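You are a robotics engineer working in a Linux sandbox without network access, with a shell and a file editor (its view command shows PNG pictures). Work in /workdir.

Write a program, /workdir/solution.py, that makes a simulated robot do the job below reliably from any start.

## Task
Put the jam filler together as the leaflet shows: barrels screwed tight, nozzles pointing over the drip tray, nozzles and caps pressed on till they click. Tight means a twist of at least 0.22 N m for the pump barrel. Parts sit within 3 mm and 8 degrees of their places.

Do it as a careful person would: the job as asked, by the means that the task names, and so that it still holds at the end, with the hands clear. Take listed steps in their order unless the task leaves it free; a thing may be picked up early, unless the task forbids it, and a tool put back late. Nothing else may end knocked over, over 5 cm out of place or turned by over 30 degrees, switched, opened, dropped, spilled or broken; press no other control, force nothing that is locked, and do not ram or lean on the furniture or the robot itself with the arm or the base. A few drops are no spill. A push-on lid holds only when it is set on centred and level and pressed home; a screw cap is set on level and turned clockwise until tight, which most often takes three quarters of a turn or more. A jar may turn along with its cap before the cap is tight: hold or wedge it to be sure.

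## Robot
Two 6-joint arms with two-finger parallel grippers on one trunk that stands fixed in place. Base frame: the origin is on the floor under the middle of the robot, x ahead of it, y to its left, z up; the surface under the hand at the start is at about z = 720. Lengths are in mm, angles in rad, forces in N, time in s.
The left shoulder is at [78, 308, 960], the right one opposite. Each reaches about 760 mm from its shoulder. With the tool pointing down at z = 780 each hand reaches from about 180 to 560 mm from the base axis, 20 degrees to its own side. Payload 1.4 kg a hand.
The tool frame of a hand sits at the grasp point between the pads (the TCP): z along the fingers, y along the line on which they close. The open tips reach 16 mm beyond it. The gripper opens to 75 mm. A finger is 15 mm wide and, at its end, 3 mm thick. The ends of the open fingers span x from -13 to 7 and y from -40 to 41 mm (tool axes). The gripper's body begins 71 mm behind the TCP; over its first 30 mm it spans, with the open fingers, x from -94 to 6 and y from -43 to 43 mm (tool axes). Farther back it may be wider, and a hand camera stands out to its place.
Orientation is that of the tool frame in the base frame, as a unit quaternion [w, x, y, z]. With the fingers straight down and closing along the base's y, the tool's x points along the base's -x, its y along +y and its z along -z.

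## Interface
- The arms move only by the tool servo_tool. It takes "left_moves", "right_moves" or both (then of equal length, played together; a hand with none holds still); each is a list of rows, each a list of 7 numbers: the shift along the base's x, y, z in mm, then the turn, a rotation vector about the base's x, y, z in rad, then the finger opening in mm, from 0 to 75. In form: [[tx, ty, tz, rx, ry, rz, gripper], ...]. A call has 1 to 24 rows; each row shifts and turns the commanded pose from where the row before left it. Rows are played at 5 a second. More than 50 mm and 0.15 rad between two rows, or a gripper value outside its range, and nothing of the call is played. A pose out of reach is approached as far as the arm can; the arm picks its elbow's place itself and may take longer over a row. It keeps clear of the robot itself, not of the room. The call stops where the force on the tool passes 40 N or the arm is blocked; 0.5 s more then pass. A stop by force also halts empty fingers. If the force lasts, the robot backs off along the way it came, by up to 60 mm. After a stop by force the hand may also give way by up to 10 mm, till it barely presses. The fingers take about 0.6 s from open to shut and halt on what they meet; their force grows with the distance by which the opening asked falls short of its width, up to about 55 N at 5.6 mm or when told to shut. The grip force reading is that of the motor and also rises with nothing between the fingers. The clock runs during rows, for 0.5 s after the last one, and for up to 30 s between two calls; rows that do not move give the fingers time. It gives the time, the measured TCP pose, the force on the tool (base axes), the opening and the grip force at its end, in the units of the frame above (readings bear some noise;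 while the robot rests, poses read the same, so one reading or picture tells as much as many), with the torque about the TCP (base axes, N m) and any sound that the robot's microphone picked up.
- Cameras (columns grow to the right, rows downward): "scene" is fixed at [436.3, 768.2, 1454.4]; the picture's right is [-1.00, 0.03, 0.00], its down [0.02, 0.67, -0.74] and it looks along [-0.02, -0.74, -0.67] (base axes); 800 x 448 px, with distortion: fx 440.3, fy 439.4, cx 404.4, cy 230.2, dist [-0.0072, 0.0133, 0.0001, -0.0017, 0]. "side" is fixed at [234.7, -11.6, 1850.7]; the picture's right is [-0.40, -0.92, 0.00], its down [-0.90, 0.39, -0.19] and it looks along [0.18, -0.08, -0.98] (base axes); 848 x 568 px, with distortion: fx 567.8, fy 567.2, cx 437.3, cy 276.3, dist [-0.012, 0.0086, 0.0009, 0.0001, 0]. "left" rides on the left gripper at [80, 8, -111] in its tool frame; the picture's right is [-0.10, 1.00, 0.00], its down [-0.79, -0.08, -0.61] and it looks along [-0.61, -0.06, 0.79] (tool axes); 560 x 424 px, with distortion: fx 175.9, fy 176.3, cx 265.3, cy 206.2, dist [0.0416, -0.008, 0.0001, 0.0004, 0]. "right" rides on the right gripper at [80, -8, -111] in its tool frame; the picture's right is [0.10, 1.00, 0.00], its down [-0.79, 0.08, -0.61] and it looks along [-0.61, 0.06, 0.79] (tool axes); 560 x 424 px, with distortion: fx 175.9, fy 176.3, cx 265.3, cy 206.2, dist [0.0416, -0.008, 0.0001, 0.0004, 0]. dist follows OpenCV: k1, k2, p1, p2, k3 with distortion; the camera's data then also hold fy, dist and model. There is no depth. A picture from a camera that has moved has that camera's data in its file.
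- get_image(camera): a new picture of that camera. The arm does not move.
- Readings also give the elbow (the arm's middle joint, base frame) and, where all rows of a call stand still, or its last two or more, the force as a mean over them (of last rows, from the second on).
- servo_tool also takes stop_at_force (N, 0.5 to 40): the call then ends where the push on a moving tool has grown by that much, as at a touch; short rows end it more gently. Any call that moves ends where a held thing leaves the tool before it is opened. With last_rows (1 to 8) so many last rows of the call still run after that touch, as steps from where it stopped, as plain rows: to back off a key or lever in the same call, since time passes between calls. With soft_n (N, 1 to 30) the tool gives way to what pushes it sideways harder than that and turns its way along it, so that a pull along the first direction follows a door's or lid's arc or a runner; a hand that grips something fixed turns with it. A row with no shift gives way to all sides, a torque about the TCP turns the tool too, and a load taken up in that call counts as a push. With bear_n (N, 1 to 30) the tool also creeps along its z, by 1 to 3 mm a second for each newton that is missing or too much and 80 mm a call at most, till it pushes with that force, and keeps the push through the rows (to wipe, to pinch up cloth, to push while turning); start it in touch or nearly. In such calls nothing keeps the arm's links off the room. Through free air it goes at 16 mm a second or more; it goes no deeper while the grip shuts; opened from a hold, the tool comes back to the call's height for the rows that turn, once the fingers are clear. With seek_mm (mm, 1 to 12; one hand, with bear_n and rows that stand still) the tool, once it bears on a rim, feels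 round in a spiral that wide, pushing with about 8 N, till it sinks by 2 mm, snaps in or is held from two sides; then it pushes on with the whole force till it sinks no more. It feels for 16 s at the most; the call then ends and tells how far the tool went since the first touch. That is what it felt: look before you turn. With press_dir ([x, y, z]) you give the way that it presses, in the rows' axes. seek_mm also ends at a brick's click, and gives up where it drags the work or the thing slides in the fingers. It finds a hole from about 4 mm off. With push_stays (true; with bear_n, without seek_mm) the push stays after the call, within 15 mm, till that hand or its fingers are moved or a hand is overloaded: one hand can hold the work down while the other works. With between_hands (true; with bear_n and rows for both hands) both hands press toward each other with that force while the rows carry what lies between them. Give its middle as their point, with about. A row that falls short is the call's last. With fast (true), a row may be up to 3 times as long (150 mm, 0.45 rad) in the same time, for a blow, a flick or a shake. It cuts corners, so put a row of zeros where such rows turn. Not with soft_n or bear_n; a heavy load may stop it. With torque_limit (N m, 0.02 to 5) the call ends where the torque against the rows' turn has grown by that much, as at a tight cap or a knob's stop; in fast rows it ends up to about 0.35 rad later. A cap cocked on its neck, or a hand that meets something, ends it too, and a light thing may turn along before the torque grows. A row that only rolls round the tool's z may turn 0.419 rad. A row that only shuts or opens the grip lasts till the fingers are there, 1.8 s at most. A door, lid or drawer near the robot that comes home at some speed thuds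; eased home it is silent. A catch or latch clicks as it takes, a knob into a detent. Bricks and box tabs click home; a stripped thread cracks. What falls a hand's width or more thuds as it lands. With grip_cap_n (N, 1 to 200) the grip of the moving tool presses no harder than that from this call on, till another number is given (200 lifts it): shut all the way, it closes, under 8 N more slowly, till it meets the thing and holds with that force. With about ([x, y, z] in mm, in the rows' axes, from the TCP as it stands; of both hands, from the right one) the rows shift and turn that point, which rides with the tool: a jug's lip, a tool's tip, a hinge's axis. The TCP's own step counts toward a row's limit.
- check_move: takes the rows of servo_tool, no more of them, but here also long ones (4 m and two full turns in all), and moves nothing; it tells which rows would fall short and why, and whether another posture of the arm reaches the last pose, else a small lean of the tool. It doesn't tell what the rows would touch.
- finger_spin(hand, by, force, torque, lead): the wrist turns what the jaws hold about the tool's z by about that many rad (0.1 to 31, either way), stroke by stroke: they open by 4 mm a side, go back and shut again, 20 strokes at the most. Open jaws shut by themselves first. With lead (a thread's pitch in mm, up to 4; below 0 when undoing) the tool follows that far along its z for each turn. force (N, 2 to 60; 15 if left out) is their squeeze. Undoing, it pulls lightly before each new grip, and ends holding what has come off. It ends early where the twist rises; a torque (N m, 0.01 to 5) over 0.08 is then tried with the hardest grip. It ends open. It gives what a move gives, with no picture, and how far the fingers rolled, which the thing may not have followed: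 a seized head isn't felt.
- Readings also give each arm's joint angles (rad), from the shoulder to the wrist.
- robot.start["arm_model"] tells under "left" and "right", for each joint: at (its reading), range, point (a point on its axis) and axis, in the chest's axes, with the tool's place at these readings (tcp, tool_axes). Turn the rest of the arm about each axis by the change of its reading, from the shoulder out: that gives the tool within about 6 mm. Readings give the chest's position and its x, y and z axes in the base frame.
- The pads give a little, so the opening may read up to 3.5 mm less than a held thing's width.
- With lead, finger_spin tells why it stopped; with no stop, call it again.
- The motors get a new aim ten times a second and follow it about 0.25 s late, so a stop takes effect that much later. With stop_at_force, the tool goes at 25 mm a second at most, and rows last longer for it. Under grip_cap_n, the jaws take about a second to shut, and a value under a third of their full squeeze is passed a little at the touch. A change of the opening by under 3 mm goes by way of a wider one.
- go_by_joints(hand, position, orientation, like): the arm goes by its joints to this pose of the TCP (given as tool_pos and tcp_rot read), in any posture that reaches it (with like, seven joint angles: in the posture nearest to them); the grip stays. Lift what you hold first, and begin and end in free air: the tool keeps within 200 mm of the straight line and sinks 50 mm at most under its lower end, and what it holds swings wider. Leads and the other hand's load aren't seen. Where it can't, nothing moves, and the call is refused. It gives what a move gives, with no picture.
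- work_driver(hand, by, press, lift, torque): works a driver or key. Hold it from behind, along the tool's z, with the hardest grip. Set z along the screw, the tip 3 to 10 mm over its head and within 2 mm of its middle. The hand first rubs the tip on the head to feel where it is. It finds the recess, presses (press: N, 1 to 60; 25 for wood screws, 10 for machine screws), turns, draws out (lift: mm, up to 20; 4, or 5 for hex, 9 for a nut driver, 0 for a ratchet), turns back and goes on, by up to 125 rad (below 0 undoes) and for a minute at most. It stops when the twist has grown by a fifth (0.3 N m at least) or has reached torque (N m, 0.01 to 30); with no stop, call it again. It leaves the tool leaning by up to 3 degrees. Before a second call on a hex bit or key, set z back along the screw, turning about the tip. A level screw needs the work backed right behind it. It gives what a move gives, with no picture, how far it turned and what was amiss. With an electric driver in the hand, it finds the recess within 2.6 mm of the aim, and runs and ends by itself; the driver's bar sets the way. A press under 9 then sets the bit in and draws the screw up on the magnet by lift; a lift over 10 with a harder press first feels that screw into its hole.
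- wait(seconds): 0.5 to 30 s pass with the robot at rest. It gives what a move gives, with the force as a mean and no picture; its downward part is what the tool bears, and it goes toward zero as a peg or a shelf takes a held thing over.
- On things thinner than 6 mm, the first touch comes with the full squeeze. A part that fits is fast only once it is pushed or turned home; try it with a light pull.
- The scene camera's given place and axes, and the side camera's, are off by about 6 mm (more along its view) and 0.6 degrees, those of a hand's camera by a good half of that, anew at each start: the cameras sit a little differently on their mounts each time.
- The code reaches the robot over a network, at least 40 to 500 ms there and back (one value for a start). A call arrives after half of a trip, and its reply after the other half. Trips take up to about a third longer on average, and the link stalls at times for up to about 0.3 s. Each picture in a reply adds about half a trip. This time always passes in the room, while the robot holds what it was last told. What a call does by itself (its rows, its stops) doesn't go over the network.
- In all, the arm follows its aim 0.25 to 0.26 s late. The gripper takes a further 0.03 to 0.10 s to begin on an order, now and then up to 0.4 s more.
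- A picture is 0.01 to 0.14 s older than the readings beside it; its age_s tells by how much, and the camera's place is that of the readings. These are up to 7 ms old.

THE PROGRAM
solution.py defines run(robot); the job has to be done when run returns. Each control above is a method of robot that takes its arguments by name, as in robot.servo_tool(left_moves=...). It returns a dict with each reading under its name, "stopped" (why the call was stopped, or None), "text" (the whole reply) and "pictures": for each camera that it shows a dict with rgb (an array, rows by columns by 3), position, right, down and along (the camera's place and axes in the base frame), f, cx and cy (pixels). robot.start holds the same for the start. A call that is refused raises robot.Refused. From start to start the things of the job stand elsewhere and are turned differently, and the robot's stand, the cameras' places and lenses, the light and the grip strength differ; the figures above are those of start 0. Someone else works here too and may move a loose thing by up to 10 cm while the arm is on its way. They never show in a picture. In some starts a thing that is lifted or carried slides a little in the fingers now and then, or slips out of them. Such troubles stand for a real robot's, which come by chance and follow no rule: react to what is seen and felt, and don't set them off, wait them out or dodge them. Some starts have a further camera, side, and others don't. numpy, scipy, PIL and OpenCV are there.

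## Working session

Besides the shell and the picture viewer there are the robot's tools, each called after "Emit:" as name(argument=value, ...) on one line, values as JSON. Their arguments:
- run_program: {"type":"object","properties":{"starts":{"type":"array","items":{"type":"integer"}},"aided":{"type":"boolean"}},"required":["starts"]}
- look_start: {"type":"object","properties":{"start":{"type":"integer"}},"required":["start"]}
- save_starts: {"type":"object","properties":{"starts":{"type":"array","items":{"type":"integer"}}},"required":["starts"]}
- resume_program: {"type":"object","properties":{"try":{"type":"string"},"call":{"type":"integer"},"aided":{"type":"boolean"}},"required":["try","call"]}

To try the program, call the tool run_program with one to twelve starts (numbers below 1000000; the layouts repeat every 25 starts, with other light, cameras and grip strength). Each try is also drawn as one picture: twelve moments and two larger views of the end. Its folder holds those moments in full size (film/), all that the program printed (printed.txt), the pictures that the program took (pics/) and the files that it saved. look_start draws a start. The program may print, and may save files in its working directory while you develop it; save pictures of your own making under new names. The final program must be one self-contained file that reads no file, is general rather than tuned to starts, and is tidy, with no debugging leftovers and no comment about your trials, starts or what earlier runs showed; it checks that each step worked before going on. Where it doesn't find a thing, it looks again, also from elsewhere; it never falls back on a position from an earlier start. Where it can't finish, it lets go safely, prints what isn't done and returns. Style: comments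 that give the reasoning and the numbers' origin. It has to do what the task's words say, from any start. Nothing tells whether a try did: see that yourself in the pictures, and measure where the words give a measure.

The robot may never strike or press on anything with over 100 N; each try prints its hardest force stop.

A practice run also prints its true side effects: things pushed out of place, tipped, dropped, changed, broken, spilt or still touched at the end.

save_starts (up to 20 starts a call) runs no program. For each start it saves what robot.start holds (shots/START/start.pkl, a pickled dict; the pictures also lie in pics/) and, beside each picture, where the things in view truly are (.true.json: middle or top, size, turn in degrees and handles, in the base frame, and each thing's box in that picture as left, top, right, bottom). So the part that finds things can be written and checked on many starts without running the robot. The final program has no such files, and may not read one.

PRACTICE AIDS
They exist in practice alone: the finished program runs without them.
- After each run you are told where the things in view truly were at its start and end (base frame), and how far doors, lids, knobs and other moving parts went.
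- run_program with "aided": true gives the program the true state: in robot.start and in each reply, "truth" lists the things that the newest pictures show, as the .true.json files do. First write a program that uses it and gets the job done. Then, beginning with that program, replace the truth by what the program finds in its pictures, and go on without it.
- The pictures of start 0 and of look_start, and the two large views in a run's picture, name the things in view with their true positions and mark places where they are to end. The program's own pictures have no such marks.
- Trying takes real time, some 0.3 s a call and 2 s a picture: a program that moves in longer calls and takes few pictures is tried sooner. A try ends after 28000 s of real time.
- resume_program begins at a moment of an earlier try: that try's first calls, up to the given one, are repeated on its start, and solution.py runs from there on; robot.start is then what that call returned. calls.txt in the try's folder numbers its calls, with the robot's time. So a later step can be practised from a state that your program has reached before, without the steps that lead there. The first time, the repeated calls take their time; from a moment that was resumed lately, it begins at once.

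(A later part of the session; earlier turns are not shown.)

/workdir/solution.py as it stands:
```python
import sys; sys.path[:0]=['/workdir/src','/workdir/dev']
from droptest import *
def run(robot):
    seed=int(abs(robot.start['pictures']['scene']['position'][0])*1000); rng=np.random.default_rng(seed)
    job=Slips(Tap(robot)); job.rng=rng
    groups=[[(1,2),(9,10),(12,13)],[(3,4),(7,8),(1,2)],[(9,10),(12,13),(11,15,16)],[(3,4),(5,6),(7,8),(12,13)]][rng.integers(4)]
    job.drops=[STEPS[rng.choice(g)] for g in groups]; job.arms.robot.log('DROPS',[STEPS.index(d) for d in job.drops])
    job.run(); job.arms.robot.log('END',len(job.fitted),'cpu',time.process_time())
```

```bash
cd /workdir; cat src/m7_sight.py; cat dev/lg.sh
```

```text
from m6_arms import *  #DEV


# --------------------------------------------------------------------------
# Keeping track of things
# --------------------------------------------------------------------------

# What the leaflet lists, with base and rack; the most telling first, since known things hide and rule out others.
COUNT = {"base": 1, "lid": 1, "follower": 1, "rack": 1, "ring": 2, "piston": 2, "valve": 2,
         "bar": 1, "tray": 1, "cap": 2, "barrel": 2, "hopper": 1, "nozzle": 2}
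LANDMARKS = list(COUNT)[:7]                     # these show well enough in the scene camera alone
RACKED = [("hopper", shift(0, 0, 8))] + [("nozzle", shift(*at, 10)) for at in NOZZLE_HOLDERS]
WORKPLACE = (380.0, 680.0, -250.0, 300.0)       # where both arms could work on the base

# Tool poses (x, y, z, heading, tilt) from which a hand's camera overlooks the near and the far part of the table.
VANTAGES = {"left": ((340, 330, 960, 0, -0.1), (440, 400, 925, 0.35, 0.15), (610, 340, 920, 0, 0.5),
                     (590, 110, 920, -0.35, 0.55), (430, 110, 925, -0.3, 0.15)),
            "right": ((340, -280, 960, 0, -0.1), (430, -110, 935, 0.35, 0.15), (590, -120, 930, 0.3, 0.55),
                      (430, -340, 930, -0.3, 0.1))}
STANDING = np.array([1, 1, 0.3, 0.003, 0.003, 0.02])    # how well the pose of a thing on the table is known
SEATED = np.array([1, 1, 2, 0.02, 0.02, 0.03])          # that of a part just let go in its place
FALLEN = np.array([3, 3, 3, 0.08, 0.08, 0.08])          # and that of one that lies any way


def settled(kind, pose):
    """The pose of a thing that lies, and how well it is known: better for a round one on the bare table."""
    middle = SHAPES[kind].ball[0]
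    for roll in LYING.get(kind, ()) if kind in ROUND else ():
        rest = on_table(*apply(pose, middle)[:2], np.arctan2(pose[0, 2], -pose[1, 2])) @ laid(kind, turn(0, roll))
        if abs(lean_of(pose) - roll) < 0.2 and norm(apply(rest, middle) - apply(pose, middle)) < 4:
            return rest, STANDING * (3, 3, 2, 3, 3, 4)
    return pose, FALLEN


class Sight:
    def __init__(self, arms):
        self.arms, self.world = arms, arms.world
        self.base = None
        self.queried = set()        # the loose things that have once been taken for moved
        self.seen = {}  #DEV
        for hand in HANDS:
            self.find_mount(hand, arms.robot.start["pictures"][hand])

    def find_mount(self, hand, picture):
        """A hand's camera may sit too far off its nominal place for the fingers' edges to be matched at once."""
        world = self.world
        view = world.new_view(hand, picture)
        gripper = [part for part in view.robot if part.holder == hand]
        shifts = cube(13, 1)
        score = sum(edge_scores(world, [view], part, -shifts @ world.tool(hand)[:3, :3].T) for part in gripper)
        slot = world.arm_slot[hand][MOUNT][:3]
        world.errors[hand][MOUNT][:3], world.cov[slot, slot] = shifts[score.argmax()], 1.2 ** 2
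        world.correct(np.zeros(len(world.cov)), view)
        world.fit(view, gripper)
        self.arms.robot.log("   mount", hand, shifts[score.argmax()], world.errors[hand][MOUNT][:3])  #DEV

    def tell(self, part):  #DEV
        return "part %.0f/%.2f filler %.2f/%.0f L%d" % (*self.seen.get(part, (0, 0)), *agreement(self.seen, self.world.family(self.base)), self.world.level)  #DEV

    def known(self, kind):
        return [t for t in self.world.things if t.kind == kind]

    def missing(self):
        return [kind for kind in COUNT if len(self.known(kind)) < COUNT[kind]]

    def loose(self):
        return [t for t in self.world.things if t.kind in COUNT and t.kind not in FIXTURES
                and not t.fitted and t.holder not in HANDS]

    # ---- the whole table

    def search(self, views, kinds, least, spread):
        """Look for the missing things of these kinds, and enter those that score more than least.
        Everything is matched against the base, so that has to be beyond doubt."""
        world = self.world
        for kind in kinds:
            wanted = COUNT[kind] - len(self.known(kind))
            area = WORKPLACE if kind == "base" else REACHABLE
            for score, pose in candidates(world, views, kind, area, wanted) if wanted else ():
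                thing = Thing(kind, pose)
                if kind in self.missing() and not overlaps(world, thing): self.arms.robot.log(f"   find {kind} {score:.2f}", pose[:2, 3], self.arms.robot.true(kind, pose))  #DEV
                if score > (0.42 if kind == "base" else least) and kind in self.missing() and not overlaps(world, thing):
                    world.put(thing, None, pose, STANDING * (spread, spread, 1, 1, 1, 2))
                    if kind == "rack":
                        for name, place in RACKED:
                            if name in self.missing():
                                world.put(Thing(name, None), thing, place, [0.7, 0.7, 0.5, 0.01, 0.01, 0.03])
                    for view in views:
                        world.fit(view, world.family(thing))

    def trace(self, views, fixture):
        """Base and rack stand loose too. Find one anew, with all that it carries, if it isn't where it was."""
        world, family = self.world, self.world.family(fixture)
        here = edge_scores(world, views, fixture)[0]
        self.arms.robot.log(f"   trace {fixture.kind} {here:.2f}")  #DEV
        if here < 0.45:
            world.things = [t for t in world.things if t not in family]
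            rough = by_edges(world, views, fixture.kind, around(fixture.pose, 120), 4,
                             turn(2, yaw_of(fixture.pose) + np.radians(range(-15, 16, 3))))
            world.things += family
            old, best = fixture.pose, (here + 0.05, fixture.pose)
            for pose, _ in rough:
                fixture.pose = pose
                best = max(best, refine(world, views, fixture, 9), key=lambda b: b[0])
            fixture.pose = best[1]
            self.arms.robot.log(f"   traced {fixture.kind} {best[0]:.2f}", between(old, best[1]))  #DEV
            if fixture.pose is not old:
                world.put(fixture, None, fixture.pose, STANDING * (3, 3, 1, 1, 1, 1))
                for view in views:
                    world.fit(view, family)

    def evidence(self, views, thing):
        """How much of a thing the views should show (in 4 px of edge), and how well they do, from 0 to 1."""
        world = self.world
        edges = [world.edges(view, [thing]) for view in views]
        due, steel = sum(e.weight.sum() for e in edges), sum(e.weight @ (e.paint == STEEL) for e in edges)
        if thing.kind == "valve" and thing.holder is not None:
            # Down in its neck a valve shows only the top of its knob; higher up it would cover the rim.
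            knob, rim = (colour_votes(world, views, GREEN, apply(world.pose(thing), circle(r, z, 12)))
                         for r, z in ((3.5, 20), (14.5, 21.5)))
            self.arms.robot.log("   valve", knob.mean().round(2), np.sort(rim)[-3:].mean().round(2))  #DEV
            return due, knob.mean() - np.sort(rim)[-3:].mean()
        # Steel mirrors what is round it, so its outline is a third fainter than a painted one.
        faint = 1 - 0.33 * STEEL_WORTH * steel / (due - (1 - STEEL_WORTH) * steel + 1e-6)
        return due, edge_scores(world, views, thing)[0] * (due + 6) / (due + 1e-6) / faint

    def weed(self, views):
        """Forget what the views don't show where it was."""
        for fixture in self.known("base") + self.known("rack"):
            self.trace(views, fixture)
        for thing in self.loose():
            due, score = self.evidence(views, thing)
            if score < 0.42: self.arms.robot.log(f"   weak {thing.kind} {due:.0f}/{score:.2f}", self.arms.robot.true(thing.kind, self.world.pose(thing)))  #DEV
            if due > 8 and score < 0.33:
                self.world.forget(thing)

    def revise(self, views, sockets):
        """Look for what is missing: first in the sockets (kind, fixture and pose on it) that it may have dropped into."""
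        world = self.world
        self.weed(views)
        for kind, fixture, pose in sockets + [(kind, rack, pose) for rack in self.known("rack") for kind, pose in RACKED]:
            thing = Thing(kind, pose, fixture)
            if kind in self.missing() and not any(norm((world.pose(t) - world.pose(thing))[:3, 3]) < 15 for t in self.known(kind)):
                self.enter(views, thing, SEATED)
        self.search(views, FIXTURES, 0.4, 5)
        # What has fallen comes first, since it may hide what only seems to be gone.
        for kind in [socket[0] for socket in sockets[:1]] + [k for k in COUNT if not sockets or k != sockets[0][0]]:
            while kind in self.missing() and kind not in FIXTURES and self.hunt(views, kind):
                pass

    def enter(self, views, thing, spread):
        """Enter a thing into the model if, once fitted, the views bear it out."""
        world, lost = self.world, dict(self.world.lost)
        world.put(thing, thing.holder, thing.pose, spread)
        for view in views:
            world.fit(view, [thing])
        due, score = self.evidence(views, thing)
        self.arms.robot.log(f"   enter {thing.kind} {due:.0f}/{score:.2f} lean {np.degrees(lean_of(world.pose(thing))):.0f}", apply(world.pose(thing), thing.shape.ball[0]), self.arms.robot.true(thing.kind, self.world.pose(thing)))  #DEV
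        if due < 8 or score < 0.42:
            world.forget(thing)
            world.lost = lost
        return thing in world.things

    def hunt(self, views, kind):
        """Go and look closely at the likeliest places for a missing thing. Returns whether it is found."""
        world, shape = self.world, SHAPES[kind]
        self.arms.robot.keep(world, views, kind)  #DEV
        found = suspects(world, views, kind)
        self.arms.robot.log("   suspects", kind, [p.round().tolist() for p in found[:5]])  #DEV
        for core in found[:4]:
            # The fingers stay over the height that the thing would have if it stood.
            point = core + UP * max(shape.corners[:, 2].max() - shape.core[2] - 25, 10)
            for hand, way in close_ups(world, point):
                self.overlook(views, hand, way)
            near = best_views(world, views, core, 3)
            standing = [f for f in candidates(world, near, kind, around(shift(core), 20), 1) if not overlaps(world, Thing(kind, f[1]))]
            score, pose = any_way_up(world, near, kind, core)
            self.arms.robot.keep(world, views, kind, core)  #DEV
            self.arms.robot.log(f"   close {kind} fallen {score:.2f} standing", [round(float(s), 2) for s, _ in standing[:1]])  #DEV
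            # With more ways to turn, a fallen pose always fits a little better.
            if standing and standing[0][0] > score - 0.06:
                pose, spread = standing[0][1], STANDING * (3, 3, 1, 1, 1, 2)
            else:
                pose, spread = settled(kind, pose)
            if score > 0.25 and self.enter(near, Thing(kind, pose), spread):
                return True
        return False

    def vantages(self, near):
        poses = [(hand, shift(v[:3]) @ tool(*v[3:])) for hand in HANDS for v in VANTAGES[hand]]
        if near is not None:
            poses.sort(key=lambda p: norm(p[1][:2, 3] + (20, 0) - near[:2]))
            poses = sorted(poses[:3], key=lambda p: p[0]) + sorted(poses[3:], key=lambda p: p[0])
        return poses

    def overlook(self, views, hand, pose):
        """Add a picture from there to the views."""
        self.arms.travel(hand, pose)
        view = self.arms.picture(hand)
        if self.world.take_in(view, anew=True) or self.base:
            self.world.keep_view(view)
            views.append(view)
        self.arms.robot.log("   vantage", hand, pose[:3, 3], self.world.level, views[-1] is view)  #DEV

    def survey(self, near, sockets):
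        """Look the table over, with the scene camera and then from each vantage. If the trouble was near some
        point, the three nearest come first and may do."""
        arms, world = self.arms, self.world
        for hand in HANDS:
            arms.park(hand)
        views = [arms.picture("scene")]
        try:
            if self.base:
                world.take_in(views[0])
            else:
                self.search(views, LANDMARKS, 0.3, 25)
            for i, (hand, pose) in enumerate(self.vantages(near)):
                self.overlook(views, hand, overhead(world, hand, pose, world.load(hand)))
                if near is not None and i == 2:
                    self.revise(views, sockets)
                    if not self.missing():
                        return
            if not self.base:
                self.take_stock(views)
            if self.base:
                self.revise(views, sockets)
        finally:
            for view in views:
                world.drop_slot(view)

    def take_stock(self, views):
        """At first everything stands upright on the table. What was found in the scene camera alone is checked."""
        self.weed(views)
        self.search(views, COUNT, 0.4, 5)
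        if self.known("base"):
            self.base = self.known("base")[0]
            self.world.things.append(Thing("room", self.base.pose))
        self.world.lost.clear()

    # ---- close by

    def look(self, camera):
        """Take a picture in. Returns it, and for each thing how much outline is due and the share found."""
        world, view = self.world, self.arms.picture(camera)
        held = view.hand and self.world.load(camera)
        seen = world.take_in(view)
        if seen is None: self.arms.robot.log("   no match", camera)  #DEV
        if seen is None:
            seen = world.fit(view, [held]) if held else {}
        if held and seen[held][1] < 0.7:
            self.reseat(view, seen, held)
        if view.slot is not None:
            world.drop_slot(view)
        self.seen = seen  #DEV
        return view, seen

    def try_pose(self, view, seen, thing, pose, spread, pivot=None):
        """Try another pose in its holder for a thing, and keep it if it fits the picture clearly better."""
        world, (was_due, was_found) = self.world, seen.get(thing, (0, 0))
        before = world.snapshot()
        old = thing.pose  #DEV
        thing.pose = pose
        world.doubt(thing, spread, pivot)
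        due, found = world.fit(view, [thing])[thing]
        if found > max(0.5, was_found + 0.1) and due > 0.7 * was_due:
            self.arms.robot.log(f"   {'SLID' if pivot is not None else 'SHIFTED'} {thing.kind} {was_due:.0f}/{was_found:.2f}>{due:.0f}/{found:.2f}", between(old, thing.pose) * (1, 1, 1, 57, 57, 57), self.arms.robot.true(thing.kind, world.pose(thing)))  #DEV
            seen[thing] = due, found
        else:
            world.restore(before, view)

    def reseat(self, view, seen, part):
        """Find a held part anew if it has slid in the fingers: along the pads, or about the line they close on."""
        world, old = self.world, part.pose
        steps = np.arange(-8, 9) * 1.5
        slides = grid(steps, steps).reshape(-1, 3)[:, (0, 2, 1)]
        offsets = slides @ world.tool(part.holder)[:3, :3].T
        best = edge_scores(world, [view], part)[0] + 0.04, old
        for pitch in np.radians(range(-24, 25, 6)):
            part.pose = shift(FINGERTIPS) @ turn(1, pitch) @ shift(-FINGERTIPS) @ old
            score = edge_scores(world, [view], part, offsets) - 0.003 * norm(slides) - 0.1 * abs(pitch)
            best = max(best, (score.max(), shift(slides[score.argmax()]) @ part.pose), key=lambda b: b[0])
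        part.pose = old
        if best[1] is not old:
            self.try_pose(view, seen, part, best[1], [2, 0.4, 2, 0.01, 0.06, 0.01], FINGERTIPS)

    def touched(self, held=None):
        """After a touch the base, which stands loose, may have slid, and so may a part in the fingers."""
        self.world.doubt(self.base, [0.7, 0.7, 0, 0, 0, 0.005])
        if held:
            self.world.doubt(held, [0.7, 0.2, 0.7, 0.01, 0.03, 0.01], FINGERTIPS)

    def confirm(self, hand, part):
        """Make sure, as far as it shows, that a loose part is where the hand is about to take it."""
        world = self.world
        world.doubt(part, STANDING * (1, 1, 0, 0, 0, 0.5))
        view, seen = self.look(hand)
        score, pose = refine(world, [view], part, 24)
        if score > edge_scores(world, [view], part)[0] + 0.08 or doubtful(seen, [part], 0.6, 8):
            self.try_pose(view, seen, part, inv(world.pose(part.holder)) @ pose, STANDING * (3, 3, 1, 1, 1, 2))
        if agreement(seen, [part])[0] < 0.5: self.arms.robot.log("  LOW", part.kind, self.tell(part), f"refined {score:.2f}", between(world.pose(part), pose)[:2], self.arms.robot.true(part.kind, pose))  #DEV
        if not seen or doubtful(seen, [part], 0.42, 8):
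            if part.holder is None:
                world.forget(part)
            raise Trouble(f"the {part.kind} isn't where it was")
        return view, seen

    def check_table(self, view, seen):
        """Make sure that nothing loose in the picture has been moved, since it might now be in the way."""
        for thing in self.loose():
            if thing not in self.queried and doubtful(seen, [thing], 0.25, 10):
                score = refine(self.world, [view], thing, 9)[0]
                self.arms.robot.log("   gone?", view.hand, thing.kind, "%.0f/%.2f" % seen[thing], f"{score:.2f}", self.arms.robot.true(thing.kind, self.world.pose(thing)))  #DEV
                if score < 0.28:
                    self.queried.add(thing)
                    raise Trouble(f"the {thing.kind} isn't where it was")

    def check_hold(self, hand, part):
        """See how the part sits in the fingers. Returns what was seen."""
        self.world.doubt(part, [0.2, 0.05, 0.2, 0.002, 0.01, 0.002], FINGERTIPS)
        seen = self.look(hand)[1]
        if agreement(seen, [part])[0] < 0.5: self.arms.robot.log("  LOW held", part.kind, self.tell(part), self.arms.robot.true(part.kind, self.world.pose(part)))  #DEV
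        return seen

    def check_filler(self, seen):
        """Make sure that the filler is where it is thought to be."""
        if agreement(seen, self.world.family(self.base))[0] < 0.35:
            raise Trouble("the filler isn't where it was")
#!/bin/bash
# lg.sh run from-pattern count
grep -v '^[0-9]*      \.\|    home\|   find\|vantage\|mount\|trace \|by hand\|aimed\|pushed\|rested\|lowered\|stroke' /workdir/runs/$1/log.txt | grep -A${3:-20} -m${4:-1} "$2" | cut -c1-${W:-190}
```

```bash
cd /workdir; cat src/m6_arms.py; cat dev/build.py; cat dev/sol_dev.py; cat dev/droptest.py
```

```text
from m5_plan import *  #DEV
from contextlib import suppress


# --------------------------------------------------------------------------
# Driving the robot
# --------------------------------------------------------------------------

class Trouble(Exception):
    """A step didn't work out."""


TRIM = np.array([7.0] * 3 + [0.05] * 3)       # twice the most that friction keeps the tool from its command
TOUCH = 16.0                                  # N; twice the most that friction shows as a force in free air
BORNE = 6.5                                   # N; more than it shows upward
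VERBOSE = True  #DEV


class Arms:
    """Moves the hands to true poses, and keeps the world model up with what the robot reads and sees."""

    def __init__(self, robot):
        self.robot, self.world = robot, World()
        self.reading, self.clicks = {}, 0
        self.note(robot.start)
        self.command = dict(self.reading)       # rows count from the commanded pose, so it is kept track of
        self.drift = dict.fromkeys(HANDS, 0.0)  # mm by which that may have come to differ from the robot's own sum
        self.opening = dict.fromkeys(HANDS, 75.0)
        pictures = robot.start["pictures"]
        for hand in HANDS:
            self.world.mount[hand] = inv(self.reading[hand]) @ camera_pose(pictures[hand])
            self.world.parking[hand] = parking(self.world, hand, camera_pose(pictures["scene"])[:3, 3])

    def note(self, reply):
        self.reply = reply
        self.clicks += "snap" in (reply.get("heard") or "")
        for hand in HANDS:
            self.reading[hand] = pose = shift(reply[hand + "_tool_pos"])
            pose[:3, :3] = Rotation.from_quat(np.roll(reply[hand + "_tcp_rot"], -1)).as_matrix()
            self.world.read(hand, pose)
            self.world.width[hand] = reply[hand + "_width"]

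    def force(self, hand):
        return np.array(self.reply[hand + "_ft_force"], float)

    def play(self, hand, poses, opening=None, **options):
        """Play commanded poses, one a row. Returns why that was stopped, or None."""
        self.opening[hand] = self.opening[hand] if opening is None else float(opening)
        fine = [self.command[hand]]
        for pose in poses:
            start, step = fine[-1], between(fine[-1], pose)
            count = int(max(norm(step[:3]) / 49, norm(step[3:]) / 0.149)) + 1       # the longest row allowed
            fine += [stepped(start, step * (i + 1) / count) for i in range(count)]
        for i in range(1, len(fine), 24):
            way = np.array([self.command[hand], *fine[i:i + 24]])
            width = self.world.width[hand]
            before = self.reading[hand], self.reply["time_s"], self.drift[hand] > 4.9  #DEV
            rows = [[*step, self.opening[hand]] for step in between(way[:-1], way[1:]).round(5).tolist()]
            try:
                self.note(self.robot.servo_tool(**{hand + "_moves": rows}, **options))
            except self.robot.Refused as refusal:
                raise Trouble(f"a move of the {hand} hand was refused: {refusal}") from None
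            self.command[hand] = way[-1]
            self.drift[hand] += 0.05 * len(rows)
            self.robot.moved(hand, way, before, self.reading[hand], self.reply, options)  #DEV
            short = "out of reach" in self.reply["text"]
            if short: self.robot.log("   short", [l for l in self.reply["text"].split("\n") if "out of reach" in l][0][-110:])  #DEV
            if self.reply["stopped"] or short or "bear_n" in options:
                self.command[hand] = self.reading[hand]
                self.drift[hand] += 5
            load = self.world.load(hand)
            if load and not self.opening[hand] and (
                    self.world.width[hand] < width / 2 or "left the tool" in (self.reply["stopped"] or "")):
                self.world.forget(load)
                raise Trouble(f"the {load.kind} slipped out of the fingers")
            if self.reply["stopped"]:
                return self.reply["stopped"]
            if short:
                return "out of reach" if norm((fine[-1] - self.reading[hand])[:3, 3]) > 10 else None

    def follow(self, hand, corners, pace=35.0, **options):
        """Go through joint angles by rows of pace mm at most, easing into each corner since the arm lags."""
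        poses, q = [], inverse(hand, self.command[hand])[0]
        for goal in corners:
            fine = forward(hand, np.linspace(q, goal, 21))
            steps = between(fine[:-1], fine[1:])
            size = 20 * max(norm(steps[:, :3]).max() / pace, norm(steps[:, 3:]).max() / 0.13)
            if size > 0.01 or goal is corners[-1]:
                count = int(size) + 1
                shares = np.r_[np.arange(1, count), count - 0.3, count] / count
                poses += list(forward(hand, q + shares[:, None] * (goal - q)))
            q = goal
        return self.play(hand, poses, **options)

    def aim_for(self, hand, pose):
        """The command that brings the tool to a true pose."""
        q, room = self.world.joints_for(hand, pose)
        if room < -0.12:
            raise Trouble(f"the {hand} hand can't reach there")
        return forward(hand, q)

    def line(self, hand, pose, pace=20.0, **options):
        """Go straight to a true pose. Returns why that was stopped, or None."""
        start = self.command[hand]
        step = between(start, self.aim_for(hand, pose))
        count = int(max(norm(step[:3]) / pace, norm(step[3:]) / 0.1)) + 1
        return self.play(hand, [stepped(start, step * (i + 1) / count) for i in range(count)], **options)

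    def home_in(self, hand, pose, points, tolerance, trim=np.zeros(6)):
        """Bring these points of the tool to where the pose has them. Friction leaves the joints 2 to 4 mm
        short, and they jump as far when reversed, so small corrections only hunt. But the same way down
        ends within 0.5 mm of the same spot: the hand comes down anew each time, its command trimmed
        by most of the last miss. Returns the trim, which also holds for the way further down."""
        for i in range(6):
            way = [self.aim_for(hand, shift(0, 0, height) @ stepped(pose, trim)) for height in (12, 8, 4, 0)]
            if self.play(hand, way) or norm(self.force(hand)) > TOUCH:
                raise Trouble(f"the {hand} hand met something")
            now = self.world.tool(hand)
            miss = apply(pose, points) - apply(now, points)
            borne = self.force(hand)[2] > BORNE
            if borne:
                miss[:, 2] = 3
            spin = 0.6 * between(now, pose)[3:]
            lever = pose[:3, :3] @ np.mean(points, 0)
            gain = (0.8, 0.8, 0.4 if i and not borne else 0.8)      # the height scatters by 2 mm from round to round
            trim = np.clip(trim + np.r_[gain * miss.mean(0) - np.cross(spin, lever), spin], -TRIM, TRIM)
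            self.robot.log("     .", miss.round(1).tolist(), "borne" if borne else "") if VERBOSE else 0  #DEV
            if norm(miss[:, :2]).max() < tolerance and np.abs(miss[:, 2]).max() < 2:
                break
        self.robot.log("    home", i + 1, miss.round(1).tolist(), trim[:3], f"q3 {self.world.joints[hand][2]:.2f}")  #DEV
        return trim

    def go(self, hand, pose, **options):
        """Go straight to a true pose, where nothing should stop the hand."""
        stopped = self.line(hand, pose, **options)
        if stopped or norm(self.force(hand)) > TOUCH:
            raise Trouble(f"the {hand} hand met something")

    def rise(self, hand, height, **options):
        """Go straight up, and back toward the shoulder where the arm is too short for that."""
        pose = shift(0, 0, height) @ self.world.tool(hand)
        self.go(hand, self.world.pose_at(hand, within_reach(self.world, hand, pose, 0.02)), **options)
        self.anchor(hand)

    def lower(self, hand, pose, trim=np.zeros(6)):
        """Go down to a true pose, or till something bears the hand. Friction can leave it 8 mm above its command.
        The arm gives 1 mm for 1.5 N, so short ways need no guard against force."""
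        for extra in (0, 3, 6, 9):
            height = self.world.tool(hand)[2, 3] - pose[2, 3]
            if height < 1.5 or extra and self.force(hand)[2] > BORNE:
                break
            guard = {"stop_at_force": 9} if height > 14 else {}
            self.line(hand, shift(0, 0, -extra) @ stepped(pose, trim), pace=5 if guard else 3, **guard)

    def rest(self, hand):
        """Stop pushing: aim at where the hand is."""
        self.play(hand, [self.reading[hand]])

    def stay(self, hand, rows=1, **options):
        return self.play(hand, [self.command[hand]] * rows, **options)

    def anchor(self, hand):
        """Make the commanded pose known again; go_by_joints alone takes an absolute one. Free air only."""
        if self.drift[hand] > 2:
            pose = self.command[hand]
            with suppress(self.robot.Refused):      # at the very end of its reach; the guess has to do then
                self.note(self.robot.go_by_joints(
                    hand=hand, position=pose[:3, 3].tolist(),
                    orientation=np.roll(Rotation.from_matrix(pose[:3, :3]).as_quat(), 1).tolist(),
                    like=np.insert(inverse(hand, pose)[0], 2, 0).tolist()))
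                self.drift[hand] = 0.0

    def travel(self, hand, pose, opening=None):
        """Go to a true pose over everything that stands about, with the other arm out of the way."""
        self.park(other_hand(hand))
        self.cross(hand, pose, opening)

    def cross(self, hand, pose, opening=None):
        load = self.world.load(hand)
        wide = self.world.width[hand] if load else max(self.opening[hand], opening or 0)
        corners = route(self.world, hand, pose, wide, load)
        if self.follow(hand, list(corners[1:]), opening=opening):
            raise Trouble(f"the {hand} hand met something on its way")
        self.anchor(hand)

    def park(self, hand):
        pose = self.world.parking[hand].pose
        if norm((self.world.tool(hand) - pose)[:3, 3]) > 60:
            self.cross(hand, pose)

    def picture(self, camera):
        # At full stretch the forearm swings on for a second after a move, which the readings don't show.
        if camera in HANDS and self.world.joints[camera][2] < 0.62:
            self.note(self.robot.wait(seconds=1))
        return self.world.new_view(camera, self.robot.get_image(camera=camera)["pictures"][camera])
"""join the modules into one file: python build.py OUT"""
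import glob,re,sys
HEAD='''"""Puts the jam filler together.

The leaflet's order is: drip tray, nozzles, valves, sealing rings, barrels, pistons, cross bar, caps,
hopper, follower, lid. Every fit has about a millimetre of play, while the arms' readings are off by
several millimetres and degrees. So one Kalman filter holds the arms' errors, the cameras' places and the
pose of every thing, and each picture updates it by matching the outlines of simple models of the parts.
Lengths are in mm, angles in rad, forces in N; poses are 4 x 4 matrices in the robot's base frame.
"""
from collections import namedtuple
from contextlib import suppress
from functools import cached_property, lru_cache

import cv2
import numpy as np
from scipy.spatial import ConvexHull
from scipy.spatial.transform import Rotation
'''
parts=[]
for f in sorted(glob.glob('/workdir/src/m?_*.py')):
    L=[l for l in open(f).read().split('\n') if '#DEV' not in l and not re.match(r'(import|from) ',l)]
    parts.append('\n'.join(L).strip('\n'))
s=HEAD+'\n'+'\n\n\n'.join(parts)+'\n\n\ndef run(robot):\n    Job(robot).run()\n'
s=re.sub(r',\n\s+\)\)\n','))\n',s)
s=re.sub(r'\n\n\n+(    )',r'\n\n\1',s); s=re.sub(r'\n{4,}','\n\n\n',s)
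compile(s,'solution.py','exec'); open(sys.argv[1],'w').write(s); print(len(s.split('\n')),'lines; longest',max(map(len,s.split('\n'))))
import sys; sys.path[:0]=['/workdir/src','/workdir/dev']
from rig import *
cv2.setNumThreads(1)
def run(robot):
    job=Job(Tap(robot)); job.run(); job.arms.robot.log('END',len(job.fitted),'cpu',time.process_time())
from rig import *
cv2.setNumThreads(1)
ORDER=['nozzle','piston','cap','barrel','valve','hopper','ring','bar','lid','follower','tray']
class Drop(Job):
    def place(s,step,height):
        return shift(*step.at,height)@turn(2,np.pi/2 if step.kind in('tray','bar') else 0)
    def drop(s,step,rng):
        A,w=s.arms,s.world; part=s.fetch(step); h=s.hand
        lo,rise=s.passage(step); tw=s.way_to_hold(part,s.goal(step,lo),rise)
        C=route(w,h,s.goal(step,step.entry+22)@tw@inv(part.pose),w.width[h],part)
        f=rng.uniform(0,.75); q=C[1]+f*(C[2]-C[1]); A.follow(h,[C[1],q])
        d=(forward(h,C[2])-forward(h,C[1]))[:3,3]; d*=min(30/norm(d),.12); spin=rng.normal(size=3)*(.05,.05,0)
        rows=[[*d,*spin,0 if i<2 else 75] for i in range(4)]
        A.note(A.robot.servo_tool(**{h+'_moves':np.round(rows,4).tolist()})); A.command[h]=A.reading[h]; A.drift[h]+=5; A.opening[h]=75.
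        w.forget(part); A.robot.log('DROPPED',step.kind,w.tool(h)[:3,3])
    def test(s,step,rng):
        A=s.arms; R=A.robot
        try: s.drop(step,rng); trouble=Trouble('dropped')
        except Trouble as e: R.trouble(e,step.kind); trouble=e
        n=len(s.sight.known(step.kind)); before=list(s.sight.known(step.kind))
        for i in range(3):
            try:
                s.recover(step,trouble); R.trouble('after survey %d'%i,step.kind)
                if step.kind in s.sight.missing(): raise Trouble('missing')
                others=[t for t in before if t in s.world.things and not t.fitted]
                for t in others: t.fitted=True
                try:
                    if step.kind=='nozzle': s.fit_part(step); R.trouble('RESULT fitted',step.kind); return
                    part=s.held() or s.fetch(step)
                finally:
                    for t in others: t.fitted=False
                s.bring(step,part); s.put_down(part); R.trouble('RESULT stood',step.kind); return
            except Trouble as e:
                R.trouble(e,step.kind); trouble=e
                if str(e)=='missing' or 'no way' in str(e): break
        R.trouble('RESULT failed',step.kind)
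        with suppress(Trouble):
            s.get_clear()
            if s.held(): s.arms.stay(s.hand,opening=75); s.world.forget(s.held())
        if step.kind in s.sight.missing(): COUNT[step.kind]-=1
    def elbow(s):
        A,w=s.arms,s.world; h='right'; q=np.array([0.2,1.0,.5,1.28,1.52,0]); A.park('left')
        A.follow(h,[q+(0,-.45,.6,-.15,0,0),q])
        for i in range(4):
            A.picture(h); A.robot.log('ELBOW',i,A.reply[h+'_joint angles'],A.reply[h+'_tool_pos'])
            if i==0: A.note(A.robot.wait(seconds=1))
            if i==1: A.stay(h,5)
            if i==2: A.drift[h]=9; A.anchor(h)
class Slips(Job):
    """the whole job, with some parts let go on the way"""
    def bring(s,step,part):
        if step not in s.drops: return Job.bring(s,step,part)
        s.drops.remove(step); A,w,h,rng=s.arms,s.world,s.hand,s.rng
        lo,rise=s.passage(step); tw=s.way_to_hold(part,s.goal(step,lo),rise)
        if tw is None: return Job.bring(s,step,part)
        C=route(w,h,s.goal(step,step.entry+22)@tw@inv(part.pose),w.width[h],part)
        f=rng.uniform(0,.55); q=C[1]+f*(C[2]-C[1]); A.follow(h,[C[1],q])
        d=(forward(h,C[2])-forward(h,C[1]))[:3,3]; d*=min(25/norm(d),.1); spin=np.clip(rng.normal(size=3)*(.06,.06,0),-.1,.1)
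        rows=[[*d,*spin,0 if i<2 else 75] for i in range(4)]
        A.note(A.robot.servo_tool(**{h+'_moves':np.round(rows,4).tolist()})); A.command[h]=A.reading[h]; A.drift[h]+=5; A.opening[h]=75.
        w.forget(part); A.robot.log('DROPPED',step.kind,w.tool(h)[:3,3]); raise Trouble('dropped')
    def recover(s,step,trouble):
        Job.recover(s,step,trouble)
        if trouble: s.arms.robot.trouble('(surveyed)',step.kind)
```

```bash
cd /workdir; cp -r src src027; cd dev; python build.py /workdir/solution.py; python lint.py 2>&1 | grep -v "unused local" | head -20
```

```text
2444 lines; longest 135
unused globals ['Job']
unused methods ['run'] unused attrs ['labels', 'last', 'rgb']
unknown []
```

Emit:
run_program(starts=[1003,1020])

```text
start 1003: the program ran to its end; ended at 1375 s after 841 calls; force stops 0; side effects: none; picture: runs/028_start1003/film.png
truly, at the start (base frame, mm): drip tray middle [375.0, -329.0, 729.0], turned -62.0 degrees; pump valve middle [594.0, 147.0, 730.0], turned 5.0 degrees; seal ring middle [635.0, 290.0, 724.0], turned 45.0 degrees; piston middle [673.0, -19.0, 769.0], turned 138.0 degrees; pump valve middle [559.0, 318.0, 730.0], turned 148.0 degrees; seal ring middle [493.0, 163.0, 724.0], turned 92.0 degrees; piston middle [374.0, 313.0, 769.0], turned 150.0 degrees; push bar middle [345.0, 7.0, 732.0], turned -84.0 degrees; jam hopper middle [617.0, -246.0, 787.0], turned -99.0 degrees; follower plate middle [417.0, -201.0, 750.0], turned -5.0 degrees; hopper lid middle [489.0, 433.0, 736.0], turned -47.0 degrees; pump barrel middle [382.0, 213.0, 755.0], turned 78.0 degrees; piston cap middle [378.0, 136.0, 731.0], turned -41.0 degrees; filling nozzle middle [525.0, -176.0, 747.0], turned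 -99.0 degrees; pump barrel middle [499.0, 261.0, 755.0], turned -12.0 degrees; piston cap middle [338.0, -112.0, 731.0], turned 102.0 degrees
truly, at the end (base frame, mm): drip tray middle [427.0, 0.0, 740.0], turned -90.0 degrees; pump valve middle [514.0, -59.0, 775.0], turned -17.0 degrees; seal ring middle [515.0, -60.0, 769.0], turned 15.0 degrees; piston middle [514.0, -60.0, 836.0], turned 123.0 degrees; pump valve middle [515.0, 61.0, 775.0], turned 118.0 degrees; seal ring middle [515.0, 61.0, 769.0], turned 84.0 degrees; piston middle [516.0, 59.0, 836.0], turned 142.0 degrees; push bar middle [514.0, -1.0, 874.0], turned -91.0 degrees; jam hopper middle [587.0, -1.0, 824.0], turned -63.0 degrees; follower plate middle [589.0, -1.0, 841.0], turned 10.0 degrees; hopper lid middle [589.0, 0.0, 891.0], turned -90.0 degrees; pump barrel middle [515.0, -60.0, 808.0], turned 41.0 degrees; piston cap middle [516.0, 59.0, 881.0], turned -35.0 degrees; filling nozzle middle [448.0, -22.0, 784.0], turned -90.0 degrees; pump barrel middle [515.0, 60.0, 808.0], turned -43.0 degrees; piston cap middle [514.0, -60.0, 881.0], turned 86.0 degrees
piston: the hopper isn't where it was
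hopper: the hopper doesn't go in
lid: the filler isn't where it was

start 1020: the program ran to its end; ended at 1841 s after 1020 calls; force stops 0; side effects: filler hopper on the floor; picture: runs/028_start1020/film.png
truly, at the start (base frame, mm): drip tray middle [352.0, -220.0, 729.0], turned -94.0 degrees; pump valve middle [676.0, 3.0, 730.0], turned -127.0 degrees; seal ring middle [483.0, 187.0, 724.0], turned 90.0 degrees; piston middle [679.0, 209.0, 769.0], turned -65.0 degrees; pump valve middle [422.0, 201.0, 730.0], turned 74.0 degrees; seal ring middle [481.0, 280.0, 724.0], turned -157.0 degrees; piston middle [581.0, 307.0, 769.0], turned 39.0 degrees; push bar middle [356.0, 42.0, 732.0], turned -89.0 degrees; jam hopper middle [642.0, -253.0, 787.0], turned -97.0 degrees; follower plate middle [445.0, -166.0, 750.0], turned -89.0 degrees; hopper lid middle [410.0, 432.0, 736.0], turned 130.0 degrees; pump barrel middle [586.0, 213.0, 755.0], turned -170.0 degrees; piston cap middle [362.0, -68.0, 731.0], turned -16.0 degrees; filling nozzle middle [548.0, -185.0, 747.0], turned -97.0 degrees; pump barrel middle [691.0, 338.0, 755.0], turned -108.0 degrees; piston cap middle [358.0, -111.0, 731.0], turned -98.0 degrees
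truly, at the end (base frame, mm): drip tray middle [427.0, 0.0, 740.0], turned -90.0 degrees; pump valve middle [516.0, -60.0, 775.0], turned -121.0 degrees; seal ring middle [516.0, -60.0, 769.0], turned 68.0 degrees; piston middle [515.0, -59.0, 836.0], turned -95.0 degrees; pump valve middle [515.0, 60.0, 775.0], turned 27.0 degrees; seal ring middle [516.0, 60.0, 769.0], turned -180.0 degrees; piston middle [515.0, 60.0, 836.0], turned 23.0 degrees; push bar middle [515.0, 1.0, 874.0], turned -90.0 degrees; jam hopper middle [148.0, -353.0, 46.0], turned -97.0 degrees; follower plate middle [445.0, -166.0, 750.0], turned -89.0 degrees; hopper lid middle [410.0, 432.0, 736.0], turned 130.0 degrees; pump barrel middle [515.0, 60.0, 808.0], turned 167.0 degrees; piston cap middle [515.0, -59.0, 881.0], turned -16.0 degrees; filling nozzle middle [448.0, -22.0, 784.0], turned -90.0 degrees; pump barrel middle [515.0, -60.0, 808.0], turned -152.0 degrees; piston cap middle [515.0, 60.0, 881.0], turned -45.0 degrees
hopper: the hopper doesn't go in
hopper: the hopper slipped out of the fingers
hopper: the hopper isn't where it was
hopper: the hopper isn't to be seen
hopper: the hopper isn't where it was
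hopper: the hopper isn't where it was
hopper: the hopper isn't where it was
hopper: the hopper isn't where it was
Not done: hopper, follower, lid
```

View /workdir/runs/028_start1020/film.png

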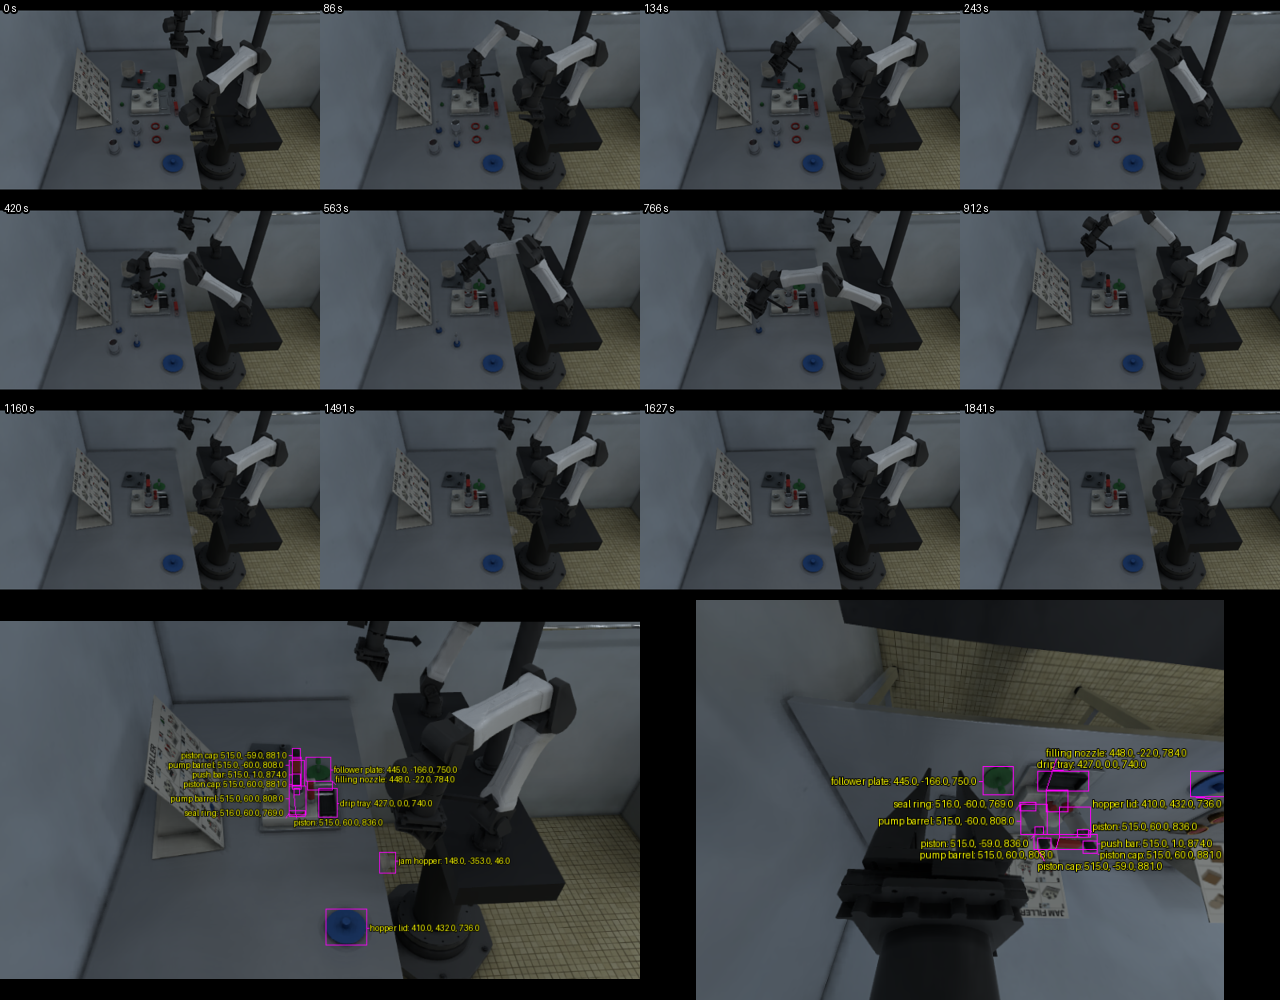

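```bash
cd /workdir/runs/028_start1020; ls; wc -l calls.txt; ls pics | wc -l; head -c 1500 calls.txt; echo; ls pics | tail -130 | tr '\n' ' '
```

```text
calls.txt
film
film.png
pics
printed.txt
solution.py
1020 calls.txt
542
1 2.5 s servo_tool
2 4.9 s servo_tool
3 4.9 s get_image
4 11.8 s servo_tool
5 11.8 s get_image
6 14.5 s servo_tool
7 14.6 s get_image
8 17.6 s servo_tool
9 17.6 s get_image
10 21.0 s servo_tool
11 21.7 s go_by_joints
12 21.8 s get_image
13 24.6 s servo_tool
14 24.6 s get_image
15 29.3 s servo_tool
16 31.7 s servo_tool
17 31.7 s get_image
18 35.5 s servo_tool
19 35.6 s get_image
20 38.5 s servo_tool
21 38.5 s get_image
22 42.1 s servo_tool
23 42.9 s go_by_joints
24 42.9 s get_image
25 63.9 s servo_tool
26 63.9 s get_image
27 64.3 s get_image
28 65.7 s servo_tool
29 67.0 s servo_tool
30 67.1 s get_image
31 68.8 s servo_tool
32 69.8 s servo_tool
33 70.9 s servo_tool
34 70.9 s get_image
35 75.1 s servo_tool
36 75.8 s go_by_joints
37 75.9 s get_image
38 77.1 s servo_tool
39 78.4 s servo_tool
40 78.5 s get_image
41 80.3 s servo_tool
42 81.6 s servo_tool
43 81.7 s get_image
44 83.6 s servo_tool
45 84.9 s servo_tool
46 86.3 s servo_tool
47 87.8 s servo_tool
48 88.6 s servo_tool
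49 88.6 s get_image
50 90.0 s servo_tool
51 91.1 s servo_tool
52 91.2 s get_image
53 95.8 s servo_tool
54 96.6 s go_by_joints
55 96.6 s get_image
56 97.2 s get_image
57 98.6 s servo_tool
58 100.0 s servo_tool
59 101.3 s servo_tool
60 101.4 s get_image
61 103.2 s servo_tool
62 104.2 s servo_tool
63 105.3 s servo_tool
64 105.4 s get_image
65 109.4 s servo_tool
66 109.5 s get_image
67 110.5 s servo_tool
68 111.9 s servo_tool
69 113.2 s servo_tool
70 113.3 s get_image
71 115.0 s servo_tool
72 115.0 s get_image
73 
794_right.json 794_right.png 801_right.json 801_right.png 812_right.json 812_right.png 817_scene.json 817_scene.png 820_left.json 820_left.png 823_right.json 823_right.png 825_right.json 825_right.png 828_right.json 828_right.png 835_right.json 835_right.png 840_left.json 840_left.png 841_scene.json 841_scene.png 845_left.json 845_left.png 849_left.json 849_left.png 857_scene.json 857_scene.png 860_right.json 860_right.png 862_right.json 862_right.png 864_right.json 864_right.png 866_right.json 866_right.png 869_right.json 869_right.png 874_left.json 874_left.png 878_scene.json 878_scene.png 881_left.json 881_left.png 883_left.json 883_left.png 886_right.json 886_right.png 889_right.json 889_right.png 891_right.json 891_right.png 894_right.json 894_right.png 896_right.json 896_right.png 899_right.json 899_right.png 901_right.json 901_right.png 903_right.json 903_right.png 905_right.json 905_right.png 910_left.json 910_left.png 912_left.json 912_left.png 914_left.json 914_left.png 917_right.json 917_right.png 920_right.json 920_right.png 923_right.json 923_right.png 925_right.json 925_right.png 927_right.json 927_right.png 929_right.json 929_right.png 932_right.json 932_right.png 934_right.json 934_right.png 937_right.json 937_right.png 939_right.json 939_right.png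 942_right.json 942_right.png 947_scene.json 947_scene.png 949_left.json 949_left.png 951_left.json 951_left.png 953_left.json 953_left.png 958_right.json 958_right.png 960_right.json 960_right.png 962_right.json 962_right.png 966_left.json 966_left.png 971_right.json 971_right.png 973_right.json 973_right.png 975_right.json 975_right.png 978_right.json 978_right.png 981_left.json 981_left.png 983_left.json 983_left.png 987_right.json 987_right.png 990_right.json 990_right.png 992_right.json 992_right.png 994_right.json 994_right.png 997_right.json 997_right.png 
```

```bash
cd /workdir/runs/028_start1020; awk '$1>=660 && $1<=800' calls.txt | tr '\n' ';' | sed 's/servo_tool/S/g; s/get_image/I/g; s/go_by_joints/J/g; s/ s / /g'; echo; ls pics | grep png | awk -F_ '$1>=660 && $1<=800' | tr '\n' ' '; cat printed.txt | head
```

```text
660 904.2 S;661 905.0 S;662 906.1 S;663 907.1 S;664 907.9 J;665 907.9 I;666 911.7 S;667 911.7 I;668 912.0 I;669 913.3 S;670 914.6 S;671 916.0 S;672 916.0 I;673 917.6 S;674 918.6 S;675 919.7 S;676 919.8 I;677 923.7 S;678 924.5 J;679 924.5 I;680 925.7 S;681 927.0 S;682 928.4 S;683 929.7 S;684 929.8 I;685 931.5 S;686 932.9 S;687 932.9 I;688 934.6 S;689 936.0 S;690 937.3 S;691 938.7 S;692 940.0 S;693 941.4 S;694 942.7 S;695 943.7 S;696 944.6 S;697 945.6 S;698 946.5 S;699 947.3 S;700 947.3 I;701 949.1 S;702 949.8 J;703 951.2 S;704 952.5 S;705 953.9 S;706 953.9 I;707 955.5 S;708 956.9 S;709 958.2 S;710 958.3 I;711 959.9 S;712 961.3 S;713 962.6 S;714 964.0 S;715 965.3 S;716 966.3 S;717 967.6 S;718 968.6 S;719 969.3 S;720 969.4 I;721 971.1 S;722 971.9 J;723 973.2 S;724 974.5 S;725 976.0 S;726 976.0 I;727 977.7 S;728 979.0 S;729 980.5 S;730 980.5 I;731 982.1 S;732 983.4 S;733 984.8 S;734 986.1 S;735 987.5 S;736 988.9 S;737 990.4 S;738 991.4 S;739 992.3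 S;740 993.3 S;741 994.2 S;742 994.9 S;743 995.0 I;744 996.8 S;745 997.6 J;746 998.9 S;747 1000.3 S;748 1001.7 S;749 1001.7 I;750 1003.3 S;751 1004.7 S;752 1006.0 S;753 1007.4 S;754 1008.8 S;755 1010.1 S;756 1010.1 I;757 1011.9 S;758 1013.3 S;759 1014.7 S;760 1016.0 S;761 1017.4 S;762 1018.9 S;763 1020.3 S;764 1021.2 S;765 1022.1 S;766 1022.1 I;767 1023.1 S;768 1026.1 S;769 1031.4 S;770 1032.1 J;771 1032.2 I;772 1037.6 S;773 1038.3 J;774 1038.4 I;775 1043.7 S;776 1047.7 S;777 1047.8 I;778 1051.3 S;779 1051.4 I;780 1055.4 S;781 1056.1 J;782 1056.2 I;783 1058.1 S;784 1059.4 S;785 1061.0 S;786 1061.7 S;787 1063.9 S;788 1065.1 S;789 1065.1 I;790 1068.7 S;791 1074.1 S;792 1076.3 S;793 1077.0 J;794 1077.1 I;795 1077.4 I;796 1078.5 S;797 1079.8 S;798 1081.2 S;799 1081.2 I;800 1082.9 S;
661_left.png 663_left.png 666_left.png 668_left.png 676_left.png 679_right.png 680_scene.png 683_right.png 688_right.png 690_right.png 693_right.png 697_right.png 709_right.png 711_right.png 712_scene.png 716_right.png 720_right.png 723_right.png 728_right.png 731_right.png 744_right.png 750_right.png 754_right.png 765_right.png 771_right.png 775_right.png 788_right.png 794_right.png hopper: the hopper doesn't go in
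hopper: the hopper slipped out of the fingers
hopper: the hopper isn't where it was
hopper: the hopper isn't to be seen
hopper: the hopper isn't where it was
hopper: the hopper isn't where it was
hopper: the hopper isn't where it was
hopper: the hopper isn't where it was
Not done: hopper, follower, lid
```

```bash
cd /workdir/runs; for d in 020* 023* 024* 027*; do echo -n "$d: "; grep -c "### 15 hopper\|### 14 hopper" $d/log.txt | tr '\n' ' '; grep -i "TROUBLE.*hopper\|hopper.*TROUBLE\|!!.*hopper" $d/log.txt | cut -c1-90 | tr '\n' '|'; echo; done
```

```text
020_start112: 0 
020_start113: 1 
020_start114: 1 
020_start115: 0 
020_start116: 1 
020_start117: 1 
020_start118: 0 
020_start119: 0 
020_start121: 2 718 TROUBLE the hopper doesn't sit in its place [([588.0, 50.0, 824.0], [765.0, 883.0], 0)|732 TROUBLE the hopper isn't where it was [([588.0, 50.0, 824.0], [765.0, 883.0], 0)]|
020_start122: 0 
020_start123: 1 
020_start124: 0 
023_start125: 1 
023_start126: 1 
023_start127: 0 
023_start128: 1 
023_start129: 0 
023_start130: 1 808 TROUBLE the hopper doesn't sit in its place [([538.0, -50.0, 824.0], [765.0, 883.0], 0|
023_start131: 1 
023_start133: 1 496 TROUBLE the hopper isn't where it was [([347.0, -13.0, 732.0], [720.0, 744.0], 0)]|
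023_start134: 0 
023_start135: 0 
023_start137: 1 
023_start147: 1 
024_start150: 0 
024_start151: 0 
024_start152: 0 
024_start154: 1 355 TROUBLE the hopper isn't where it was [([566.0, 170.0, 755.0], [720.0, 790.0], 0), ([5|
024_start155: 0 166 TROUBLE the hopper isn't where it was [([404.0, 243.0, 724.0], [720.0, 728.0], 0), ([3|
024_start159: 0 
024_start160: 1 
024_start163: 0 
024_start164: 0 
024_start165: 0 
024_start166: 0 
024_start172: 0 
027_start178: 0 
027_start179: 1 
027_start181: 0 
027_start182: 0 
027_start183: 1 674 TROUBLE the hopper isn't where it was [([347.0, -13.0, 732.0], [720.0, 744.0], 0)]|
027_start184: 0 
027_start186: 0 
027_start195: 0 
```

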